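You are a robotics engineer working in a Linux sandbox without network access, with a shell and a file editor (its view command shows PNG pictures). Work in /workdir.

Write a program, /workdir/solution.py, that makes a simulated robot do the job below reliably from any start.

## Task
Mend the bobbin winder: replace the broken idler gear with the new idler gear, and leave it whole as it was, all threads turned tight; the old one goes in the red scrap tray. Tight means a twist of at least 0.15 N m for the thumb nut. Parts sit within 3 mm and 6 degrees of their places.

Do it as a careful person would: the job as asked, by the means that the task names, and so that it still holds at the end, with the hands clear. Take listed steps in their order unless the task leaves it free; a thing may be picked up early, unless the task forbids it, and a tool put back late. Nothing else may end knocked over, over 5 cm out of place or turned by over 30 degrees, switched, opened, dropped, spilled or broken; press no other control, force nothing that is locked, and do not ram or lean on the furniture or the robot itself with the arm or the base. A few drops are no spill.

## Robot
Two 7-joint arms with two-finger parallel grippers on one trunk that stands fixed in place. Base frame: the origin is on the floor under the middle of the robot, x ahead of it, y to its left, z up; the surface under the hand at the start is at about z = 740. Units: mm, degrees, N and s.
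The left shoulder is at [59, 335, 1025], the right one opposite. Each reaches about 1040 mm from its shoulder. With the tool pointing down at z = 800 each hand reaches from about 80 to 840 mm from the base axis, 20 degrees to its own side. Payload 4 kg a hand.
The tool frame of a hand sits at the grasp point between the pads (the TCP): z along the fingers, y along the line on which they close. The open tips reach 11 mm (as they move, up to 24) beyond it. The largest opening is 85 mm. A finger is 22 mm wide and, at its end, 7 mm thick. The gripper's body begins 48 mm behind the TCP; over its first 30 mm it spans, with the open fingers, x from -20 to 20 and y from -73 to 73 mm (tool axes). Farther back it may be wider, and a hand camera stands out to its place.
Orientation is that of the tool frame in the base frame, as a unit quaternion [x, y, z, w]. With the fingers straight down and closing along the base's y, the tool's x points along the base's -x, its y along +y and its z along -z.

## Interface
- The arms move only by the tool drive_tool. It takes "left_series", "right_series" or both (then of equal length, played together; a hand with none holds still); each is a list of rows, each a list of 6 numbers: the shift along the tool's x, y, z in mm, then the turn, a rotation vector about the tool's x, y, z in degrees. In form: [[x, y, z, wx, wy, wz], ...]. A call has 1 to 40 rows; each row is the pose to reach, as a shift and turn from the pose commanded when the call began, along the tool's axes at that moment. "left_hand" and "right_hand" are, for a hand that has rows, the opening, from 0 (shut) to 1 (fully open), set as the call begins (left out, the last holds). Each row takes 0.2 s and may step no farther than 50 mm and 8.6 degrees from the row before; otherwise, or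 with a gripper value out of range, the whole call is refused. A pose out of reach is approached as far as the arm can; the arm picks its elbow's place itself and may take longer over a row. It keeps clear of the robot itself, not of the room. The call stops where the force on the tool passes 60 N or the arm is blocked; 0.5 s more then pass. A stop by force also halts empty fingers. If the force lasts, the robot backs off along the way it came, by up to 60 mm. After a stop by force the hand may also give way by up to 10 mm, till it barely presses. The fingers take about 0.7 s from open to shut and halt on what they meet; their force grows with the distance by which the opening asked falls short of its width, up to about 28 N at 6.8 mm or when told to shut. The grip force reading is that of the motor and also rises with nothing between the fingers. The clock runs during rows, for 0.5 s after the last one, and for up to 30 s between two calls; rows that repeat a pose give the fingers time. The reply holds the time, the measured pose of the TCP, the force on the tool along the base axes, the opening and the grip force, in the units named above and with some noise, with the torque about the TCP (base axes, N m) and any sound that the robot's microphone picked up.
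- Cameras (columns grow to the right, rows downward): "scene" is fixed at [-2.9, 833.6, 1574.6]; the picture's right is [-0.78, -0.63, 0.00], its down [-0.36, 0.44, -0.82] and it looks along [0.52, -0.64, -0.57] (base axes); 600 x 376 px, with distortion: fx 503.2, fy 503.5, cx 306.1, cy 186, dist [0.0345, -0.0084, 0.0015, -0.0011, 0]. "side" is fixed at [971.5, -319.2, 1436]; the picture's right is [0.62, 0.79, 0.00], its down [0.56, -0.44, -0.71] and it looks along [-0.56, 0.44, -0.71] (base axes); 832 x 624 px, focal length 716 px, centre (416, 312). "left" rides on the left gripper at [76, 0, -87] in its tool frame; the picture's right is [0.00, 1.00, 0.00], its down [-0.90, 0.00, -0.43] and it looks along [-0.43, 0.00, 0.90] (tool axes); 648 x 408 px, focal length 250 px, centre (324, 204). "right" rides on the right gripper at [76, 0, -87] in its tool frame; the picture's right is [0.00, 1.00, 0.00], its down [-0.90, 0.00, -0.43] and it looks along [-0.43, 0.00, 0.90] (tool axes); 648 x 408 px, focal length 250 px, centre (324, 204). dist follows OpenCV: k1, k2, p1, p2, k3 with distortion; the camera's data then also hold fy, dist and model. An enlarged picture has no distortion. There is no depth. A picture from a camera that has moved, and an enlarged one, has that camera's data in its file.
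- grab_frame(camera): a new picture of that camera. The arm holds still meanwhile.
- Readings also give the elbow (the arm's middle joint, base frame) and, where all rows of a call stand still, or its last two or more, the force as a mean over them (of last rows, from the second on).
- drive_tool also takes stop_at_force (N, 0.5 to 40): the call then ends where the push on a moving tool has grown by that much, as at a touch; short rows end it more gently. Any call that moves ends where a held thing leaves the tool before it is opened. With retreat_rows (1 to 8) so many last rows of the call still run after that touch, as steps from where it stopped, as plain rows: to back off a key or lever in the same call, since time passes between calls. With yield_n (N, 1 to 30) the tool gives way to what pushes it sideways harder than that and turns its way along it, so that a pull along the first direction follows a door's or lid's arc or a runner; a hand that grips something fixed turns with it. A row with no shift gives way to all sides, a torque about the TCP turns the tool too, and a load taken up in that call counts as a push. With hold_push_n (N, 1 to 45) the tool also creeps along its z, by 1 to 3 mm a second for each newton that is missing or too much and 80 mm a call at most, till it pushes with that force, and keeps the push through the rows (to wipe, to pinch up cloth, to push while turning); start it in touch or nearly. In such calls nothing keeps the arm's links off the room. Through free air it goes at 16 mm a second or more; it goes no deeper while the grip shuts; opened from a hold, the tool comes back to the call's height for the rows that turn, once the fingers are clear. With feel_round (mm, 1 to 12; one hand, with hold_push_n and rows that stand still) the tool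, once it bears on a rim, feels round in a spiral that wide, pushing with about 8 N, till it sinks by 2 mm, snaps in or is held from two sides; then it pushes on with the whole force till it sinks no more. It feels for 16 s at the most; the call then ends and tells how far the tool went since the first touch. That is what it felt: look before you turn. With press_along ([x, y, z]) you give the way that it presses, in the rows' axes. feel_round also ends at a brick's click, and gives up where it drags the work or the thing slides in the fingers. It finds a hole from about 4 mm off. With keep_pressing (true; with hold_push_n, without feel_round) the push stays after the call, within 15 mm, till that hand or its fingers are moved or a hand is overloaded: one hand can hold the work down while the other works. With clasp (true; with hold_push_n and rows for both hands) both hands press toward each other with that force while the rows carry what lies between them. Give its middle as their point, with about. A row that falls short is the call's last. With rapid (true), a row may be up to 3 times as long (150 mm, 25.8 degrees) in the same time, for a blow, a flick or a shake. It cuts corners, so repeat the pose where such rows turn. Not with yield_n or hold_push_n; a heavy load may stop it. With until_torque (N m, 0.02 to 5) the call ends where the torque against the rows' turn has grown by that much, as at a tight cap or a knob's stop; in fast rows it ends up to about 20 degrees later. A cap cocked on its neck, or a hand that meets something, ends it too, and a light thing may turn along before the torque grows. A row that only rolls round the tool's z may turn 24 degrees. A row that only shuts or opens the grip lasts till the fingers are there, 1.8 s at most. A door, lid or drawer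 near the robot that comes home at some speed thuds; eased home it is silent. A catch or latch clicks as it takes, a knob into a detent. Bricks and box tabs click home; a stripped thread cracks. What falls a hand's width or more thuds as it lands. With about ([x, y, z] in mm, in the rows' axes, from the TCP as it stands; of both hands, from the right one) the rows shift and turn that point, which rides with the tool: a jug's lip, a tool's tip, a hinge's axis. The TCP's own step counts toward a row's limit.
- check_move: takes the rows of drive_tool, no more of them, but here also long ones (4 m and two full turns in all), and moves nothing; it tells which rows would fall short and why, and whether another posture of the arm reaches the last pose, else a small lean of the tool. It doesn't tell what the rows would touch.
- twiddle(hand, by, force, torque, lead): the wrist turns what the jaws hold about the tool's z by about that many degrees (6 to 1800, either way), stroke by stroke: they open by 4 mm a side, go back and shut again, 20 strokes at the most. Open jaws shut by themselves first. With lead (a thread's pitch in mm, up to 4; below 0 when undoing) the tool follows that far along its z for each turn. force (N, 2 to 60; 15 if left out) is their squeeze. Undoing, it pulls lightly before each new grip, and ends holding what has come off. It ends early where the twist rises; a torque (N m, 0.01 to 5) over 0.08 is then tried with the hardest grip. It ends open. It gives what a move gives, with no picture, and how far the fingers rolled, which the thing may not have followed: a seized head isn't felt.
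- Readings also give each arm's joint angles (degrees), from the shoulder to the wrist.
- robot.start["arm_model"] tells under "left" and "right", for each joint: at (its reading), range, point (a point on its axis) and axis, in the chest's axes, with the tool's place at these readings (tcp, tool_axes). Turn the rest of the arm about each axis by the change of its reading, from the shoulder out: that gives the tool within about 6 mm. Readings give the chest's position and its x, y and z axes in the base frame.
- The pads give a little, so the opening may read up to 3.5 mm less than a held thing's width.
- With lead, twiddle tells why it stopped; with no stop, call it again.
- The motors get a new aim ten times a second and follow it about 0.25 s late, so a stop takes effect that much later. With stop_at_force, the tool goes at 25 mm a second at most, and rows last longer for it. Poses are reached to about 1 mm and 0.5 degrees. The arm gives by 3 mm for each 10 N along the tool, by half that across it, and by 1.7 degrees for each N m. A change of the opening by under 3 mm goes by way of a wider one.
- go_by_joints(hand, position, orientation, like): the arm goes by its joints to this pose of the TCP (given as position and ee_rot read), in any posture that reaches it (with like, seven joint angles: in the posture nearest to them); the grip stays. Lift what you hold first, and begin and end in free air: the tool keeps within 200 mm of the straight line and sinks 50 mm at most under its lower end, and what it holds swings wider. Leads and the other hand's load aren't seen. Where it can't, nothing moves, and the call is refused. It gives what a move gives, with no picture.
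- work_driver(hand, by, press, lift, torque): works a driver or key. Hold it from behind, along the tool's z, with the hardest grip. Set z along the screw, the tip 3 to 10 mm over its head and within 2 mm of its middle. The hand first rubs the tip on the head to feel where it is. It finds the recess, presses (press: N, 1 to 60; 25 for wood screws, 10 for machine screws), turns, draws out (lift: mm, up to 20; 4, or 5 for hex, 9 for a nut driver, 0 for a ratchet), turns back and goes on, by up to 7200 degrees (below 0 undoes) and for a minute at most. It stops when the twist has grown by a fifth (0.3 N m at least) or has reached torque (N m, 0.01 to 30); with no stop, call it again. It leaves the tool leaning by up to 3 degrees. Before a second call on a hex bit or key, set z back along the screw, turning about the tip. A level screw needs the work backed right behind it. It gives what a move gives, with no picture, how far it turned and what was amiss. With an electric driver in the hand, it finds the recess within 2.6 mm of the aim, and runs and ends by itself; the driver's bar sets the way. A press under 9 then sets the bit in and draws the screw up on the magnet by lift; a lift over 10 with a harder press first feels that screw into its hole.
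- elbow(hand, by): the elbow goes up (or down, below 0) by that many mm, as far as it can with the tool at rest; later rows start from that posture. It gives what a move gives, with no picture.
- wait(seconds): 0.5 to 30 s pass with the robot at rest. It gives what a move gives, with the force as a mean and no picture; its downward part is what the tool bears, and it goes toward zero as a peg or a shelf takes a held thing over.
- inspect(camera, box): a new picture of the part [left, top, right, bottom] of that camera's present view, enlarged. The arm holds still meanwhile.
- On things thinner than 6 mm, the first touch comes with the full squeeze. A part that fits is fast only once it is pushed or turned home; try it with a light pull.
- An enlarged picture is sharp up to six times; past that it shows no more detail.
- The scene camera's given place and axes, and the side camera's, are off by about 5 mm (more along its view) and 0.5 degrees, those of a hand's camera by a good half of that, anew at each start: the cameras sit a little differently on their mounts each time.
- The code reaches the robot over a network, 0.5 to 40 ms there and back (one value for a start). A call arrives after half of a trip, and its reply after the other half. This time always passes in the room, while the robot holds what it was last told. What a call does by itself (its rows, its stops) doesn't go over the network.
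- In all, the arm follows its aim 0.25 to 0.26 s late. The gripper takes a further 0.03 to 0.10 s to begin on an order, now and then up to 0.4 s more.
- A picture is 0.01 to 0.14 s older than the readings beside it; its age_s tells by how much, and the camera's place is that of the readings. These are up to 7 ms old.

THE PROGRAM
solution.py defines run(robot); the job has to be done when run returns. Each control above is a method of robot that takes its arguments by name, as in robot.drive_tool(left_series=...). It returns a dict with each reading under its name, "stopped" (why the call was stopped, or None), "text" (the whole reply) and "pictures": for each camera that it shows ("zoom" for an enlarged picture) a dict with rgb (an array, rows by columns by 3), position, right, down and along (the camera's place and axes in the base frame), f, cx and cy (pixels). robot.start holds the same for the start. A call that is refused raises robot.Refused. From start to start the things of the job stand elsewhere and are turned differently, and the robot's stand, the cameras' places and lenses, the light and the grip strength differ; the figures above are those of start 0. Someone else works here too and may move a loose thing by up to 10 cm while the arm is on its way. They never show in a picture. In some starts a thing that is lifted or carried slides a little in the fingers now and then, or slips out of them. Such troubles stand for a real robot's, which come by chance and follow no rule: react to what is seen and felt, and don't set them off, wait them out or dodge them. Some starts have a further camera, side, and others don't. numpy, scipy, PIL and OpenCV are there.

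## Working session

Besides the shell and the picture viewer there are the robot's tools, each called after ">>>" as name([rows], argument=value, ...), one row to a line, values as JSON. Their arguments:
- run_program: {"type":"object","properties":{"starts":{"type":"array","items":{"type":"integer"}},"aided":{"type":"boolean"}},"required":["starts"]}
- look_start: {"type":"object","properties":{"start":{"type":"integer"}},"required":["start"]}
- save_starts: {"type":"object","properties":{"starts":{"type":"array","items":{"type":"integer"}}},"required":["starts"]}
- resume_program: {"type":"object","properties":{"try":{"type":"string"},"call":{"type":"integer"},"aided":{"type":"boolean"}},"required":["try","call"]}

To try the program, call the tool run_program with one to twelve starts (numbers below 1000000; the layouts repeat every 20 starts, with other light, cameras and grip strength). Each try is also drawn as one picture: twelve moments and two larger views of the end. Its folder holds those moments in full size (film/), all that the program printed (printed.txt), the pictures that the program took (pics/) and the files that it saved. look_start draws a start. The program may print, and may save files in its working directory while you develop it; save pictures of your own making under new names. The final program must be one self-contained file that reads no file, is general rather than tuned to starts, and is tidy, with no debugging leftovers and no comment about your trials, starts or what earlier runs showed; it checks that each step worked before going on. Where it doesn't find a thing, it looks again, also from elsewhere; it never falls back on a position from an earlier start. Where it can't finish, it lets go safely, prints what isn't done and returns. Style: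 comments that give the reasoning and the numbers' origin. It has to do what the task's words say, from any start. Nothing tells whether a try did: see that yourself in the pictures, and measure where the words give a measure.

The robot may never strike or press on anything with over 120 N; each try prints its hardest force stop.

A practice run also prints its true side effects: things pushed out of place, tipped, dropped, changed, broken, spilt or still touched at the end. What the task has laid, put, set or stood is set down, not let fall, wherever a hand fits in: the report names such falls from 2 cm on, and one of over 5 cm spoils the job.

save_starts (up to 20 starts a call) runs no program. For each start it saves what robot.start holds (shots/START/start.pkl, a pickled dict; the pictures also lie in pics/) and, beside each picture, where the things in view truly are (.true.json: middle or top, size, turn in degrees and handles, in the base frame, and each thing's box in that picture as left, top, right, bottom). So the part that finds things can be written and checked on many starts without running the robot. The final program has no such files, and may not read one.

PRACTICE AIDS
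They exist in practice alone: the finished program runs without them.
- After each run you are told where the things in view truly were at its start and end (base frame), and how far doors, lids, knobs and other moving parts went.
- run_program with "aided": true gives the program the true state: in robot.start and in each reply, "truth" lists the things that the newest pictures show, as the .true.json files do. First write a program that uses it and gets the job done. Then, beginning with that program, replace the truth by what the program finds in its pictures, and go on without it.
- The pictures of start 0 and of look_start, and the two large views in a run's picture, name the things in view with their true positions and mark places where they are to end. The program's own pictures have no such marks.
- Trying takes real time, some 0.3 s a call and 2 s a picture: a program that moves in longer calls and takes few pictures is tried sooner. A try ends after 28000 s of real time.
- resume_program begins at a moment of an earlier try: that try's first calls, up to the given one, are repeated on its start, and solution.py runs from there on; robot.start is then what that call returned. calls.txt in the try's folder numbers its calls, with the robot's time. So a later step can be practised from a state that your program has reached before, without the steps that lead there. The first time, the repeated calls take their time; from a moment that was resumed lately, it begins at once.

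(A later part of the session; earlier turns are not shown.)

>>> resume_program(try="007_start0", call=193, aided=true)

```text
start 0: the program ran to its end; ended at 613 s after 161 calls; force stops 0; side effects: winder bridge on the floor; picture: runs/008_start0/film.png
truly, at the start (base frame, mm): bobbin winder bed middle [549.0, 115.0, 773.0], turned -105.0 degrees; drive gear middle [558.0, 149.0, 784.0], turned -105.0 degrees; spindle gear middle [537.0, 74.0, 787.0], turned -105.0 degrees; idler gear middle [410.0, 50.0, 751.0], turned -7.0 degrees; bridge plate middle [549.0, 116.0, 790.0], turned -105.0 degrees; thumb nut middle [569.0, 189.0, 802.0], turned -105.0 degrees; thumb nut middle [529.0, 43.0, 802.0], turned -105.0 degrees; crank middle [542.0, 153.0, 820.0], turned -105.0 degrees; broken idler gear middle [545.0, 103.0, 773.0], turned -105.0 degrees; red scrap tray top [585.0, -157.0, 744.0], turned 100.0 degrees; spares dish middle [533.0, 362.0, 748.0], turned -101.0 degrees; scrap tray middle [585.0, -157.0, 748.0], turned -80.0 degrees; bobbin winder leaflet middle [782.0, 143.0, 873.0], turned -86.0 degrees
truly, at the end (base frame, mm): bobbin winder bed middle [548.0, 114.0, 773.0], turned -105.0 degrees; drive gear middle [557.0, 148.0, 784.0], turned -105.0 degrees; spindle gear middle [537.0, 73.0, 787.0], turned -105.0 degrees; idler gear middle [544.0, 102.0, 773.0], turned 4.0 degrees; bridge plate middle [220.0, 132.0, 40.0], turned 82.0 degrees; thumb nut middle [568.0, 189.0, 802.0], turned 97.0 degrees; thumb nut middle [529.0, 42.0, 802.0], turned 99.0 degrees; crank middle [371.0, 208.0, 757.0], turned -105.0 degrees; broken idler gear middle [574.0, -140.0, 755.0], turned -135.0 degrees; red scrap tray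 top [585.0, -157.0, 744.0], turned 100.0 degrees; bobbin winder leaflet middle [782.0, 143.0, 873.0], turned -86.0 degrees; spares dish middle [533.0, 362.0, 748.0], turned -101.0 degrees; scrap tray middle [585.0, -157.0, 748.0], turned -80.0 degrees
```

```bash
cd /workdir; R=$(ls -d runs/008*); cat $R/notes.txt | sed 's/ \[\"stopped.*//; s/the commanded pose now.*//; s/(left hand): the//; s/cmd \[[^]]*\] //; s/thumb nut/nut/g; s/bobbin winder //g' | cut -c1-220; cat $R/printed.txt
```

```text
5 over pin t 315.4 pos [544.3, 103.0, 819.8] yaw 74.5 F [-0.6, 0.0, 1.0] Tz -0.02 o 21.0 gf 28.2  
6 down t 317.8 pos [543.9, 102.3, 799.0] yaw 74.5 F [0.1, 0.3, 0.6] Tz -0.03 o 21.0 gf 27.8 stopped in row 8  force on the tool changed by as much as was asked; 
     [('idler gear', [544.0, 102.0, 773.0], 4.0, 0, [762.0, 784.0]), ('drive gear', [557.0, 148.0, 784.0], -105.0, 0, [762.0, 805.0]), ('spindle gear', [536.0, 73.0, 787.0], -105.0, 0, [762.0, 812.0])]
8 home t 318.7 pos [543.9, 102.3, 799.0] yaw 74.5 F [-2.5, 1.0, 7.0] Tz 0.03 o 21.0 gf 27.9  
     [('idler gear', [544.0, 102.0, 773.0], 4.0, 0, [762.0, 784.0]), ('drive gear', [557.0, 148.0, 784.0], -105.0, 0, [762.0, 805.0]), ('spindle gear', [536.0, 73.0, 787.0], -105.0, 0, [762.0, 812.0])]
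     [('idler gear', [544.0, 102.0, 773.0], 4.0, 0, [762.0, 784.0]), ('drive gear', [557.0, 148.0, 784.0], -105.0, 0, [762.0, 805.0]), ('spindle gear', [536.0, 73.0, 787.0], -105.0, 0, [762.0, 812.0])]
20 plate t 330.4 pos [320.8, 119.1, 764.7] yaw 74.6 F [-0.5, -0.4, 1.1] Tz -0.01 o 25.8 gf 27.7  
28 over studs t 338.4 pos [548.6, 117.0, 841.1] yaw 74.5 F [0.1, -0.3, 0.1] Tz 0.01 o 0.0 gf 22.7  
     [('bridge plate', [200.0, 123.0, 50.0], 70.0, 178, [44.0, 56.0])]
30 down t 341.3 pos [548.8, 117.3, 807.8] yaw 74.5 F [0.2, -0.4, 1.8] Tz 0.01 o 0.0 gf 18.5  
     [('bridge plate', [200.0, 123.0, 50.0], 70.0, 180, [45.0, 54.0]), ('bed', [547.0, 114.0, 773.0], -105.0, 0, [740.0, 806.0])]
     [('bridge plate', [200.0, 123.0, 50.0], 70.0, 179, [45.0, 55.0])]
41 nut t 354.5 pos [401.4, 279.9, 770.6] yaw -105.8 F [0.7, -0.7, 0.2] Tz -0.01 o 22.1 gf 27.3  
48 over stud t 360.8 pos [567.6, 188.3, 838.5] yaw -105.8 F [0.6, -0.6, -0.2] Tz 0.01 o 22.1 gf 27.5  
     [('nut', [567.0, 187.0, 816.0], 96.0, 0, [808.0, 824.0]), ('nut', [460.0, 280.0, 748.0], 98.0, 0, [740.0, 756.0])]
50 down t 362.5 pos [567.6, 188.8, 830.4] yaw -105.8 F [0.6, -0.1, 0.2] Tz -0.01 o 22.1 gf 27.9 stopped in row 6  force on the tool changed by as much as was asked; 
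     [('nut', [567.0, 188.0, 808.0], 96.0, 0, [800.0, 816.0]), ('nut', [460.0, 280.0, 748.0], 98.0, 0, [740.0, 756.0])]
52 stroke t 367.9 pos [567.1, 187.8, 829.9] yaw 74.2 F [0.6, -3.4, 0.6] Tz -0.08 o 22.1 gf 28.1  
     [('nut', [567.0, 188.0, 807.0], -84.0, 0, [799.0, 815.0]), ('nut', [460.0, 280.0, 748.0], 98.0, 0, [740.0, 756.0])]
54 stroke t 374.7 pos [567.2, 187.9, 829.1] yaw 74.2 F [-2.2, -1.7, 1.0] Tz 0.02 o 22.4 gf 27.8  
     [('nut', [567.0, 188.0, 807.0], 96.0, 0, [799.0, 815.0]), ('nut', [460.0, 280.0, 748.0], 98.0, 0, [740.0, 756.0])]
56 stroke t 380.9 pos [566.9, 188.3, 828.9] yaw 74.0 F [-4.0, -2.2, -0.2] Tz 0.02 o 22.2 gf 27.3  
     [('nut', [567.0, 189.0, 806.0], -84.0, 0, [798.0, 814.0]), ('nut', [460.0, 280.0, 748.0], 98.0, 0, [740.0, 756.0])]
58 stroke t 388.0 pos [567.1, 189.0, 828.7] yaw 74.3 F [-3.1, -2.5, 0.8] Tz 0.03 o 22.4 gf 28.0  
60 stroke t 394.0 pos [567.2, 189.1, 828.1] yaw 74.2 F [-4.6, -0.3, 0.2] Tz -0.02 o 22.5 gf 28.1  
62 stroke t 401.1 pos [567.8, 189.2, 827.4] yaw 74.3 F [-3.3, 1.4, 0.5] Tz 0.0 o 22.5 gf 27.9  
64 stroke t 407.2 pos [567.8, 189.0, 827.4] yaw 74.5 F [-2.3, -0.3, 0.6] Tz -0.02 o 22.2 gf 27.6  
66 stroke t 413.5 pos [567.9, 189.2, 826.5] yaw 74.2 F [-4.3, 1.5, 0.1] Tz 0.01 o 22.0 gf 27.5  
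68 stroke t 419.9 pos [568.0, 189.7, 826.4] yaw 74.2 F [-3.0, -0.1, 0.4] Tz -0.01 o 22.0 gf 27.7  
70 stroke t 425.9 pos [567.8, 189.0, 825.6] yaw 74.3 F [-3.1, -0.3, 0.0] Tz -0.03 o 21.7 gf 27.5  
72 stroke t 434.6 pos [567.9, 189.5, 824.9] yaw 74.3 F [-0.4, 0.9, 2.5] Tz -0.03 o 22.2 gf 27.1  
     [('nut', [568.0, 189.0, 802.0], -84.0, 0, [794.0, 810.0]), ('nut', [460.0, 280.0, 748.0], 98.0, 0, [740.0, 756.0])]
74 stroke t 443.6 pos [567.7, 189.1, 824.1] yaw 88.8 F [2.0, 0.3, -0.8] Tz -0.13 o 22.0 gf 27.5 stopped in row 24  torque grew by the amount asked; the commanded pose is now the measured one ['stopped in row 24 (left han
     [('nut', [568.0, 189.0, 802.0], 111.0, 0, [794.0, 810.0]), ('nut', [460.0, 280.0, 748.0], 98.0, 0, [740.0, 756.0])]
75 tighten t 445.0 pos [567.7, 189.1, 824.1] yaw 86.1 F [-0.2, -1.2, 0.3] Tz 0.09 o 22.0 gf 27.5  
[0.01, -0.01, 0.09]
     [('nut', [568.0, 189.0, 802.0], 108.0, 0, [794.0, 810.0]), ('nut', [460.0, 280.0, 748.0], 98.0, 0, [740.0, 756.0]), ('bed', [547.0, 115.0, 773.0], -105.0, 0, [740.0, 806.0])]
76 tighten t 446.3 pos [567.7, 189.1, 824.1] yaw 83.4 F [0.0, -0.7, 0.5] Tz 0.13 o 22.0 gf 27.9  
[-0.01, 0.01, 0.13]
     [('nut', [568.0, 189.0, 802.0], 105.0, 0, [794.0, 810.0]), ('nut', [460.0, 280.0, 748.0], 98.0, 0, [740.0, 756.0]), ('bed', [547.0, 115.0, 773.0], -105.0, 0, [740.0, 806.0])]
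77 tighten t 447.6 pos [567.8, 189.1, 824.1] yaw 80.4 F [-0.6, -0.7, 0.0] Tz 0.18 o 22.0 gf 27.5  
[0.03, -0.03, 0.18]
     [('nut', [568.0, 189.0, 802.0], 103.0, 0, [794.0, 810.0]), ('nut', [460.0, 280.0, 748.0], 98.0, 0, [740.0, 756.0]), ('bed', [547.0, 115.0, 773.0], -105.0, 0, [740.0, 806.0])]
78 tighten t 448.9 pos [567.8, 189.1, 824.0] yaw 77.2 F [-0.1, -1.6, -0.1] Tz 0.16 o 22.0 gf 27.8  
[-0.01, 0.05, 0.16]
     [('nut', [568.0, 189.0, 802.0], 100.0, 0, [794.0, 810.0]), ('nut', [460.0, 280.0, 748.0], 98.0, 0, [740.0, 756.0]), ('bed', [547.0, 115.0, 773.0], -105.0, 0, [740.0, 806.0])]
79 tighten t 450.2 pos [567.8, 189.0, 824.0] yaw 74.0 F [0.3, 0.5, 0.3] Tz 0.11 o 22.0 gf 28.0  
[0.03, -0.04, 0.11]
     [('nut', [568.0, 189.0, 802.0], 96.0, 0, [794.0, 810.0]), ('nut', [460.0, 280.0, 748.0], 98.0, 0, [740.0, 756.0]), ('bed', [547.0, 115.0, 773.0], -105.0, 0, [740.0, 806.0])]
90 nut t 463.2 pos [459.7, 280.5, 771.1] yaw -105.2 F [-0.4, 0.7, 0.1] Tz 0.01 o 21.8 gf 27.6  
97 over stud t 469.7 pos [528.0, 42.2, 839.2] yaw -105.2 F [-0.1, 0.2, -0.3] Tz 0.0 o 21.8 gf 27.6  
     [('nut', [568.0, 189.0, 802.0], 97.0, 0, [794.0, 810.0]), ('nut', [528.0, 42.0, 816.0], 97.0, 0, [808.0, 824.0])]
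99 down t 471.0 pos [528.6, 42.6, 836.6] yaw -105.2 F [-0.7, 1.0, 0.4] Tz -0.01 o 21.8 gf 28.0 stopped in row 4  force on the tool changed by as much as was asked; 
     [('nut', [568.0, 189.0, 802.0], 97.0, 0, [794.0, 810.0]), ('nut', [529.0, 42.0, 814.0], 97.0, 0, [806.0, 822.0])]
101 stroke t 476.4 pos [529.7, 42.0, 836.7] yaw 74.8 F [1.3, -0.2, 1.7] Tz 0.01 o 21.8 gf 27.8  
     [('nut', [568.0, 189.0, 802.0], 97.0, 0, [794.0, 810.0]), ('nut', [530.0, 43.0, 814.0], -83.0, 0, [806.0, 822.0])]
103 stroke t 483.3 pos [526.9, 42.3, 836.3] yaw 74.3 F [-4.9, 2.7, 0.5] Tz -0.03 o 22.9 gf 27.6  
     [('nut', [568.0, 189.0, 802.0], 97.0, 0, [794.0, 810.0]), ('nut', [527.0, 41.0, 809.0], 100.0, 13, [797.0, 820.0])]
105 stroke t 490.5 pos [527.7, 42.3, 835.4] yaw 75.0 F [-4.2, 2.8, 2.1] Tz -0.03 o 22.2 gf 28.0  
     [('nut', [568.0, 189.0, 802.0], 97.0, 0, [794.0, 810.0]), ('nut', [528.0, 42.0, 807.0], -82.0, 0, [799.0, 815.0])]
107 stroke t 497.2 pos [528.8, 42.3, 834.4] yaw 74.5 F [-3.2, 1.5, 0.4] Tz 0.0 o 21.9 gf 28.2  
109 stroke t 503.3 pos [528.3, 41.5, 834.1] yaw 74.5 F [-2.6, -3.9, 0.3] Tz 0.01 o 22.0 gf 27.9  
111 stroke t 510.0 pos [528.3, 41.5, 833.6] yaw 74.3 F [-3.5, -1.9, 0.0] Tz 0.03 o 22.1 gf 27.5  
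113 stroke t 516.8 pos [529.2, 42.5, 833.7] yaw 74.7 F [-4.3, 1.0, 0.9] Tz 0.01 o 21.9 gf 27.8  
115 stroke t 523.7 pos [528.7, 41.5, 832.7] yaw 74.6 F [-5.5, -1.2, -0.3] Tz 0.03 o 22.1 gf 27.5  
117 stroke t 530.9 pos [528.5, 42.0, 832.0] yaw 74.7 F [-2.5, -3.1, -0.3] Tz 0.01 o 21.9 gf 27.7  
119 stroke t 537.3 pos [528.4, 41.4, 832.3] yaw 74.4 F [-3.7, -2.7, -0.3] Tz 0.0 o 22.1 gf 27.6  
121 stroke t 546.9 pos [528.1, 41.2, 831.4] yaw 74.7 F [-0.7, -2.8, 0.5] Tz 0.0 o 22.2 gf 28.0  
     [('nut', [568.0, 189.0, 802.0], 97.0, 0, [794.0, 810.0]), ('nut', [529.0, 42.0, 803.0], -84.0, 0, [795.0, 811.0])]
123 stroke t 556.0 pos [528.5, 41.6, 830.5] yaw 74.7 F [-1.4, -0.7, -0.1] Tz 0.0 o 22.1 gf 28.1  
     [('nut', [568.0, 189.0, 802.0], 97.0, 0, [794.0, 810.0]), ('nut', [529.0, 42.0, 803.0], 97.0, 0, [795.0, 811.0])]
125 stroke t 565.4 pos [528.6, 41.7, 830.1] yaw 74.7 F [-1.8, -1.6, 1.2] Tz 0.02 o 22.5 gf 27.5  
     [('nut', [568.0, 189.0, 802.0], 97.0, 0, [794.0, 810.0]), ('nut', [529.0, 42.0, 802.0], -83.0, 0, [794.0, 810.0])]
127 stroke t 574.9 pos [528.5, 41.4, 830.4] yaw 91.0 F [0.8, -1.5, 0.3] Tz -0.09 o 22.1 gf 27.7 stopped in row 24  torque grew by the amount asked; the commanded pose is now the measured one ['stopped in row 24 (left han
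128 tighten t 576.2 pos [528.5, 41.4, 830.4] yaw 88.2 F [0.1, 0.0, -0.9] Tz 0.13 o 22.1 gf 27.8  
[0.01, 0.01, 0.13]
     [('nut', [568.0, 189.0, 802.0], 97.0, 0, [794.0, 810.0]), ('nut', [529.0, 42.0, 802.0], 110.0, 0, [794.0, 810.0]), ('bed', [548.0, 114.0, 773.0], -105.0, 0, [740.0, 806.0])]
129 tighten t 577.5 pos [528.5, 41.4, 830.3] yaw 85.4 F [0.9, 0.5, -0.4] Tz 0.12 o 22.1 gf 27.5  
[-0.04, 0.0, 0.12]
     [('nut', [568.0, 189.0, 802.0], 97.0, 0, [794.0, 810.0]), ('nut', [529.0, 42.0, 802.0], 108.0, 0, [794.0, 810.0]), ('bed', [548.0, 114.0, 773.0], -105.0, 0, [740.0, 806.0])]
130 tighten t 578.8 pos [528.5, 41.4, 830.3] yaw 82.5 F [-0.7, -0.3, 1.1] Tz 0.11 o 22.1 gf 27.7  
[-0.03, 0.0, 0.11]
     [('nut', [568.0, 189.0, 802.0], 97.0, 0, [794.0, 810.0]), ('nut', [529.0, 42.0, 802.0], 105.0, 0, [794.0, 810.0]), ('bed', [548.0, 114.0, 773.0], -105.0, 0, [740.0, 806.0])]
131 tighten t 580.1 pos [528.5, 41.4, 830.3] yaw 79.4 F [0.4, -0.8, -0.3] Tz 0.23 o 22.1 gf 28.0  
[0.0, 0.01, 0.23]
     [('nut', [568.0, 189.0, 802.0], 97.0, 0, [794.0, 810.0]), ('nut', [529.0, 42.0, 802.0], 102.0, 0, [794.0, 810.0]), ('bed', [548.0, 114.0, 773.0], -105.0, 0, [740.0, 806.0])]
132 tighten t 581.4 pos [528.4, 41.4, 830.3] yaw 76.4 F [0.2, -0.7, -0.4] Tz 0.14 o 22.1 gf 27.2  
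[-0.02, 0.03, 0.14]
     [('nut', [568.0, 189.0, 802.0], 97.0, 0, [794.0, 810.0]), ('nut', [528.0, 42.0, 802.0], 99.0, 0, [794.0, 810.0]), ('bed', [548.0, 114.0, 773.0], -105.0, 0, [740.0, 806.0])]
144 crank t 594.3 pos [403.0, 193.5, 832.5] yaw -8.6 F [0.0, -0.2, -0.6] Tz 0.02 o 0.1 gf 20.5  
     [('crank', [371.0, 208.0, 757.0], -105.0, 32, [723.0, 792.0])]
154 over shaft t 605.1 pos [557.0, 148.8, 838.0] yaw -8.0 F [-0.3, -0.5, 0.1] Tz 0.04 o 0.1 gf 20.1  
     [('crank', [371.0, 208.0, 757.0], -105.0, 32, [723.0, 792.0])]
155 press t 607.1 pos [556.7, 149.1, 829.4] yaw -8.0 F [-0.7, 0.6, 1.0] Tz -0.03 o 0.1 gf 20.2 stopped in row 7  force on the tool changed by as much as was asked; 
     [('crank', [371.0, 208.0, 757.0], -105.0, 32, [723.0, 792.0]), ('drive gear', [557.0, 148.0, 784.0], -105.0, 0, [762.0, 805.0])]
156 press t 608.3 pos [556.7, 149.0, 829.4] yaw -8.0 F [0.5, 0.1, 0.2] Tz 0.04 o 0.1 gf 20.4 stopped in row 3  force on the tool changed by as much as was asked; 
     [('crank', [371.0, 208.0, 757.0], -105.0, 32, [723.0, 792.0]), ('drive gear', [557.0, 148.0, 784.0], -105.0, 0, [762.0, 805.0])]
157 press t 609.5 pos [556.7, 149.0, 829.4] yaw -8.0 F [0.2, 0.4, 1.2] Tz 0.01 o 0.1 gf 19.8 stopped in row 3  force on the tool changed by as much as was asked; 
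     [('crank', [371.0, 208.0, 757.0], -105.0, 32, [723.0, 792.0]), ('drive gear', [557.0, 148.0, 784.0], -105.0, 0, [762.0, 805.0])]
158 press t 610.8 pos [556.7, 149.0, 829.3] yaw -8.0 F [-1.8, 0.0, 5.0] Tz -0.06 o 0.1 gf 19.7  
     [('crank', [371.0, 208.0, 757.0], -105.0, 32, [723.0, 792.0]), ('drive gear', [557.0, 148.0, 784.0], -105.0, 0, [762.0, 805.0])]
```

```bash
cd /workdir; cat > dev/lg.py <<'EOF'
import sys, json, numpy as np
from scipy.spatial.transform import Rotation as Rot
lo,hi=int(sys.argv[2]),int(sys.argv[3]); S=sys.argv[4] if len(sys.argv)>4 else 'left'
for l in open(sys.argv[1]+'/log.txt'):
    d=json.loads(l); r=d['r']
    if not lo<=d['n']<=hi: continue
    if S+'_position' not in r or d['call'] in ('inspect','grab_frame'): print(d['n'],d['call']); continue
    R=Rot.from_quat(r[S+'_ee_rot']).as_matrix()
    ex=[x[:130] for x in r['text'].split('\n') if not x.startswith(('left_','right_','chest','time','left joints','right joints'))]
    print(d['n'],r['time'],r[S+'_position'],round(np.degrees(np.arctan2(-R[1,0],-R[0,0]))),[round(x) for x in r[S+'_joint angles']],r[S+'_contact_force'],r[S+'_wrist_torque'][2],r[S+'_opening'],r[S+'_grasp_force'],ex or '',[(t['centre'],t['tilt']) for t in r.get('truth',[]) if len(sys.argv)>5 and t['name']==sys.argv[5]] or '')
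EOF
python3 dev/lg.py runs/008_start0 19 24 left 'bridge plate'; python3 dev/lg.py runs/008_start0 135 145; ls runs/008_start0/film
```

```text
19 329.4 [320.7, 119.0, 764.6] 74 [50, 35, 15, 128, -25, 20, 91] [-0.7, -0.2, -0.2] 0.03 37.4 0.1  [([320.0, 118.0, 744.0], 0)]
20 330.4 [320.8, 119.1, 764.7] 75 [50, 35, 15, 128, -25, 20, 91] [-0.5, -0.4, 1.1] -0.01 25.8 27.7  [([320.0, 118.0, 744.0], 0)]
21 331.5 [320.1, 118.5, 872.8] 74 [60, 20, 27, 122, -13, 41, 81] [0.2, 0.1, -0.3] 0.02 12.0 1.9  [([243.0, 140.0, 660.0], 88)]
22 332.5 [367.0, 116.6, 874.0] 75 [54, 23, 25, 115, -14, 44, 85] [-1.3, 0.2, -0.3] 0.01 0.0 22.4 ['heard: thud, thud', 'stopped in row 3 (left hand): the held thing left the tool; the commanded pose is now the measured one'] [([201.0, 123.0, 50.0], 172)]
23 grab_frame
24 334.8 [546.4, 113.2, 840.9] 74 [38, 43, 24, 86, -19, 56, 97] [0.6, 0.5, 0.0] 0.02 0.0 22.1  [([200.0, 123.0, 50.0], 175)]
135 inspect
136 586.7 [391.5, 190.4, 883.0] -8 [70, 13, 45, 145, 6, -3, 155] [-0.3, -1.1, -0.4] -0.04 36.2 0.1 ['left hand out of reach, approached as far as the arm can: row 13 (row 13: joint 4 at its end (1 is at the shoulder); short by 16.0'] 
137 587.5 [391.4, 190.4, 882.2] -8 [70, 14, 45, 145, 6, -3, 154] [0.0, 0.1, 0.1] 0.0 36.2 0.0 ['left hand out of reach, approached as far as the arm can: row 1 (row 1: joint 4 at its end (1 is at the shoulder); short by 41.0 m'] 
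138 inspect
139 588.8 [409.5, 188.0, 852.4] -8 [56, 21, 32, 145, 9, -11, 151] [-0.1, -0.3, -1.0] 0.01 36.2 0.0  
140 591.0 [406.0, 190.8, 842.8] -9 [45, 21, 19, 145, -14, -14, 174] [0.2, 0.1, -0.2] 0.02 36.2 0.1 ['left hand out of reach, approached as far as the arm can: row 1 (row 1: joint 4, 7 at its end (1 is at the shoulder); short by 33.'] 
141 591.8 [405.0, 191.8, 838.8] -9 [46, 22, 19, 145, -15, -13, 174] [-1.1, -0.4, -0.1] 0.04 36.2 0.1 ['left hand out of reach, approached as far as the arm can: row 1 (row 1: joint 4, 7 at its end (1 is at the shoulder); short by 36.'] 
142 592.5 [403.7, 193.0, 835.4] -9 [46, 23, 19, 145, -15, -13, 174] [0.4, 0.8, 0.1] 0.01 36.2 0.1 ['left hand out of reach, approached as far as the arm can: row 1 (row 1: joint 4, 7 at its end (1 is at the shoulder); short by 32.'] 
143 593.2 [403.0, 193.5, 832.5] -9 [46, 23, 19, 145, -15, -13, 174] [-0.2, -0.1, 0.4] 0.01 36.2 0.1 ['left hand out of reach, approached as far as the arm can: row 1 (row 1: joint 4, 7 at its end (1 is at the shoulder); short by 31.'] 
144 594.3 [403.0, 193.5, 832.5] -9 [46, 23, 19, 145, -15, -13, 174] [0.0, -0.2, -0.6] 0.02 0.1 20.5  
145 inspect
00_0s.png
01_23s.png
02_56s.png
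03_83s.png
04_110s.png
05_146s.png
06_201s.png
07_256s.png
08_318s.png
09_394s.png
10_520s.png
11_613s.png
```

View /workdir/runs/008_start0/film.png

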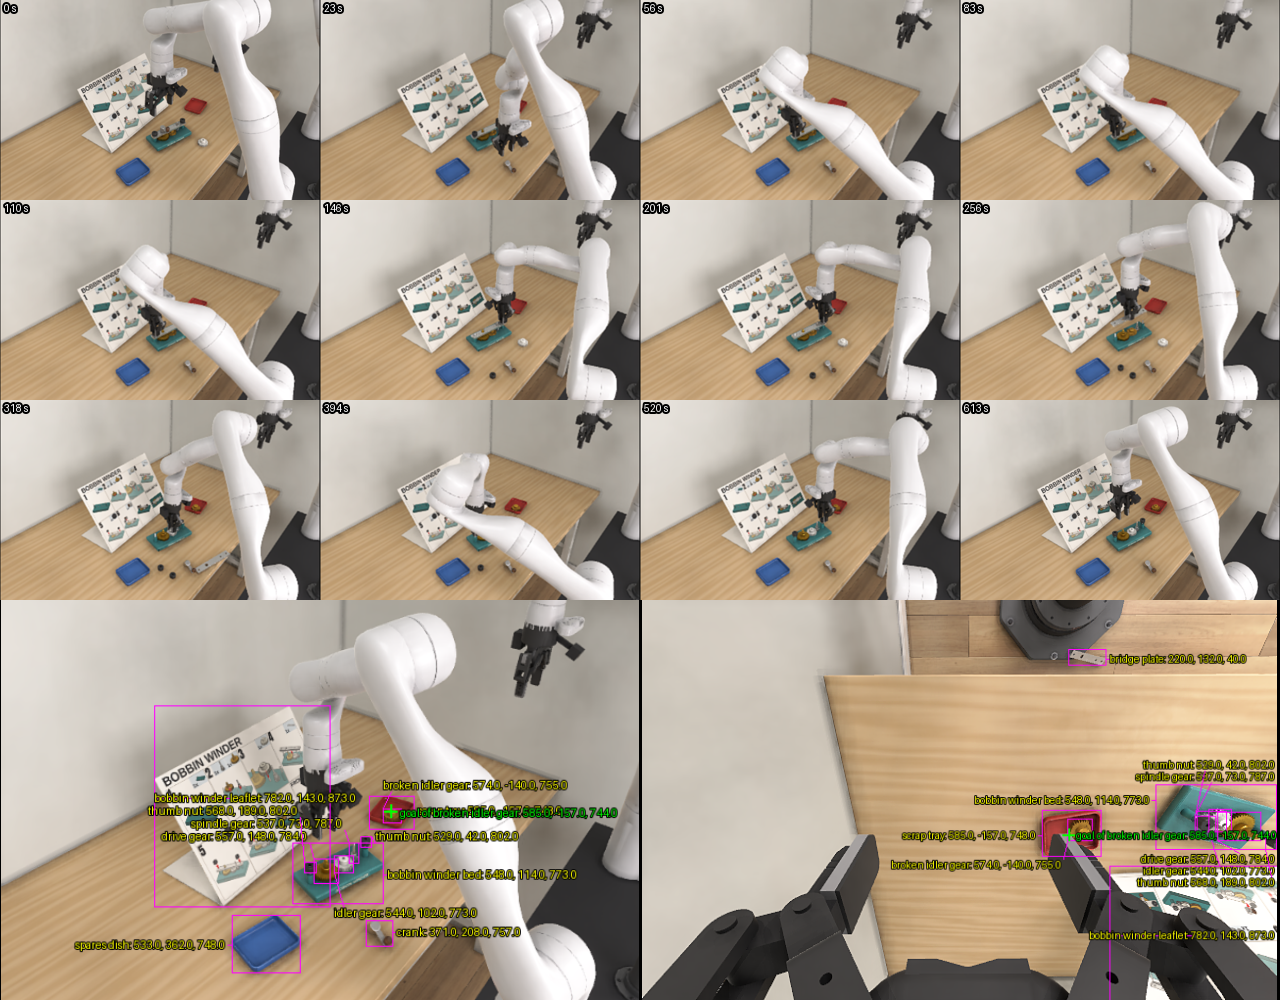

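```bash
cd /workdir; ls; ls dev runs; cat dev/base.py dev/arm2.py
```

```text
dev
pics
runs
shots
solution.py
start0
v
dev:
arm2.py
ba1.py
ba2.py
base.py
camoff.py
e1.py
e2.py
e3.py
e4.py
e5.py
e6.py
e7.py
geo.py
jl.py
lg.py
mont.py
true_pose.npy
vis0.py

runs:
002_start0
003_start12
004_start0
005_start0
006_start0
007_start0
008_start0
import math, time, pickle
import numpy as np
import cv2
from scipy.spatial.transform import Rotation as Rot

def down(yaw, lean=0.0):
    """tool pointing down, turned by yaw about base z; lean about the tool's y"""
    R = Rot.from_euler('z', yaw, degrees=True).as_matrix() @ np.diag([-1., 1, -1])
    return R @ Rot.from_euler('y', lean, degrees=True).as_matrix()

class Arm:
    def __init__(s, robot, side):
        s.r, s.side = robot, side
        s.last = robot.start
        s.p = np.array(robot.start[side+'_position'], float)
        s.R = Rot.from_quat(robot.start[side+'_ee_rot']).as_matrix()
    def meas(s):
        return np.array(s.last[s.side+'_position'], float), Rot.from_quat(s.last[s.side+'_ee_rot']).as_matrix()
    def sync(s):
        s.p, s.R = s.meas()
    def rows(s, way, step=45., turn=8.):
        rows = []
        p0, R0 = s.p, s.R
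        for p, R in way:
            p = np.array(p, float)
            rv = Rot.from_matrix(R0.T @ R).as_rotvec()
            n = max(1, math.ceil(np.linalg.norm(p-p0)/step), math.ceil(np.degrees(np.linalg.norm(rv))/turn))
            for i in range(1, n+1):
                pi = p0 + (p-p0)*i/n
                Ri = R0 @ Rot.from_rotvec(rv*i/n).as_matrix()
                rows.append(list(s.R.T @ (pi-s.p)) + list(Rot.from_matrix(s.R.T @ Ri).as_rotvec(degrees=True)))
            p0, R0 = p, R
        return [[float(x) for x in r] for r in rows]
    def go(s, p, R=None, hand=None, step=45., turn=8., still=0, **kw):
        R = s.R if R is None else R
        rows = s.rows([(p, R)], step, turn)
        rows += [rows[-1]]*still
        a = {s.side+'_series': rows}
        if hand is not None: a[s.side+'_hand'] = min(1., hand/85.)
        s.last = s.r.drive_tool(**a, **kw)
        s.p, s.R = np.array(p, float), R
        if s.last['stopped'] or kw: s.sync()
        return s.last
    def show(s, tag=''):
        l = s.last; k = s.side
        note(s.r.n, tag, 't', l['time'], 'cmd', np.round(s.p,1), 'pos', l[k+'_position'], 'yaw', round(yaw_of(s.meas()[1]),1), 'F', l[k+'_contact_force'], 'Tz', l[k+'_wrist_torque'][2], 'o', l[k+'_opening'], 'gf', l[k+'_grasp_force'], l['stopped'] or '', extra(l) or '')

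import json
class Rec:
    """logs every reply"""
    def __init__(s, robot):
        s._r = robot; s.start = robot.start; s.Refused = robot.Refused; s.n = 0; s.f = open('log.txt', 'w')
    def __getattr__(s, name):
        fn = getattr(s._r, name)
        def call(**kw):
            r = fn(**kw); s.n += 1
            d = {k: v for k, v in r.items() if k not in ('pictures', 'arm_model')}
            s.f.write(json.dumps({'n': s.n, 'call': name, 'kw': {k: v for k, v in kw.items() if 'series' not in k}, 'r': d}, default=lambda o: np.asarray(o).tolist())+'\n'); s.f.flush()
            return r
        return call

def truth(r, name):
    return [t for t in r.get('truth', []) if t['name'] == name]
def extra(r):
    return [l for l in r['text'].split('\n') if not l.startswith(('left_', 'right_', 'chest', 'time', 'left joints', 'right joints'))]
CAM = np.array([76., 0, -87]); ALONG = np.array([-0.431, 0, 0.902])
def zoom_at(robot, arm, pt, half):
    p, R = arm.meas()
    q = R.T @ (np.array(pt, float)-p) - CAM
    z = q @ ALONG; u = 324+249.7*q[1]/z; v = 204+249.7*(q @ [-0.902, 0, -0.431])/z
    w = 249.7*half/z; h = w*408/648
    u = min(max(u, w), 648-w); v = min(max(v, h), 408-h)
    return robot.inspect(camera=arm.side, box=[int(u-w), int(v-h), int(u+w), int(v+h)])

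_NF = open('notes.txt', 'w')
def note(*a):
    print(*a, file=_NF); _NF.flush()
def yaw_of(R): return math.degrees(math.atan2(-R[1,0], -R[0,0]))
def tr(r, *names):
    note('    ', [(t['name'], t['centre'], t['yaw'], t['tilt'], t['foot_top_z']) for n in names for t in truth(r, n)])
class Arm2:
    def __init__(s, robot, side, yaw=0.):
        s.r, s.side, s.last = robot, side, robot.start
        s.p = np.array(robot.start[side+'_position'], float); s.yaw = yaw; s.lean = 0.
    @property
    def R(s): return down(s.yaw, s.lean)
    def meas(s):
        return np.array(s.last[s.side+'_position'], float), Rot.from_quat(s.last[s.side+'_ee_rot']).as_matrix()
    def F(s): return np.array(s.last[s.side+'_contact_force'])
    def go(s, p=None, yaw=None, lean=None, hand=None, step=45., turn=8., first=0, still=0, **kw):
        p = s.p if p is None else np.array(p, float); yaw = s.yaw if yaw is None else yaw; lean = s.lean if lean is None else lean
        n = max(1, math.ceil(np.linalg.norm(p-s.p)/step), math.ceil(math.hypot(yaw-s.yaw, lean-s.lean)/turn))
        rows = [[0.]*6]*first
        for i in range(1, n+1):
            t = i/n
            rv = Rot.from_matrix(s.R.T @ down(s.yaw+(yaw-s.yaw)*t, s.lean+(lean-s.lean)*t)).as_rotvec(degrees=True)
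            rows.append([float(x) for x in np.r_[s.R.T @ (p-s.p)*t, rv]])
        rows += [rows[-1]]*still
        a = {s.side+'_series': rows}
        if hand is not None: a[s.side+'_hand'] = min(1., hand/85.)
        s.last = s.r.drive_tool(**a, **kw)
        if s.last['stopped']:
            m, R = s.meas(); d = p-s.p
            if d @ d > 0.01: s.p = s.p + d*np.clip((m-s.p) @ d/(d @ d), 0, 1)
            s.yaw = s.yaw + (yaw-s.yaw)/2 + ((yaw_of(R)-(s.yaw+yaw)/2+180) % 360-180) if yaw != s.yaw else yaw
        else: s.p, s.yaw, s.lean = p, yaw, lean
        return s.last
    def settle(s, p, tol=0.3):
        for i in range(4):
            e = np.array(p)-s.meas()[0]
            if np.hypot(*e[:2]) < tol and abs(e[2]) < 0.7: break
            s.go(s.p+e)
    show = Arm.show
```

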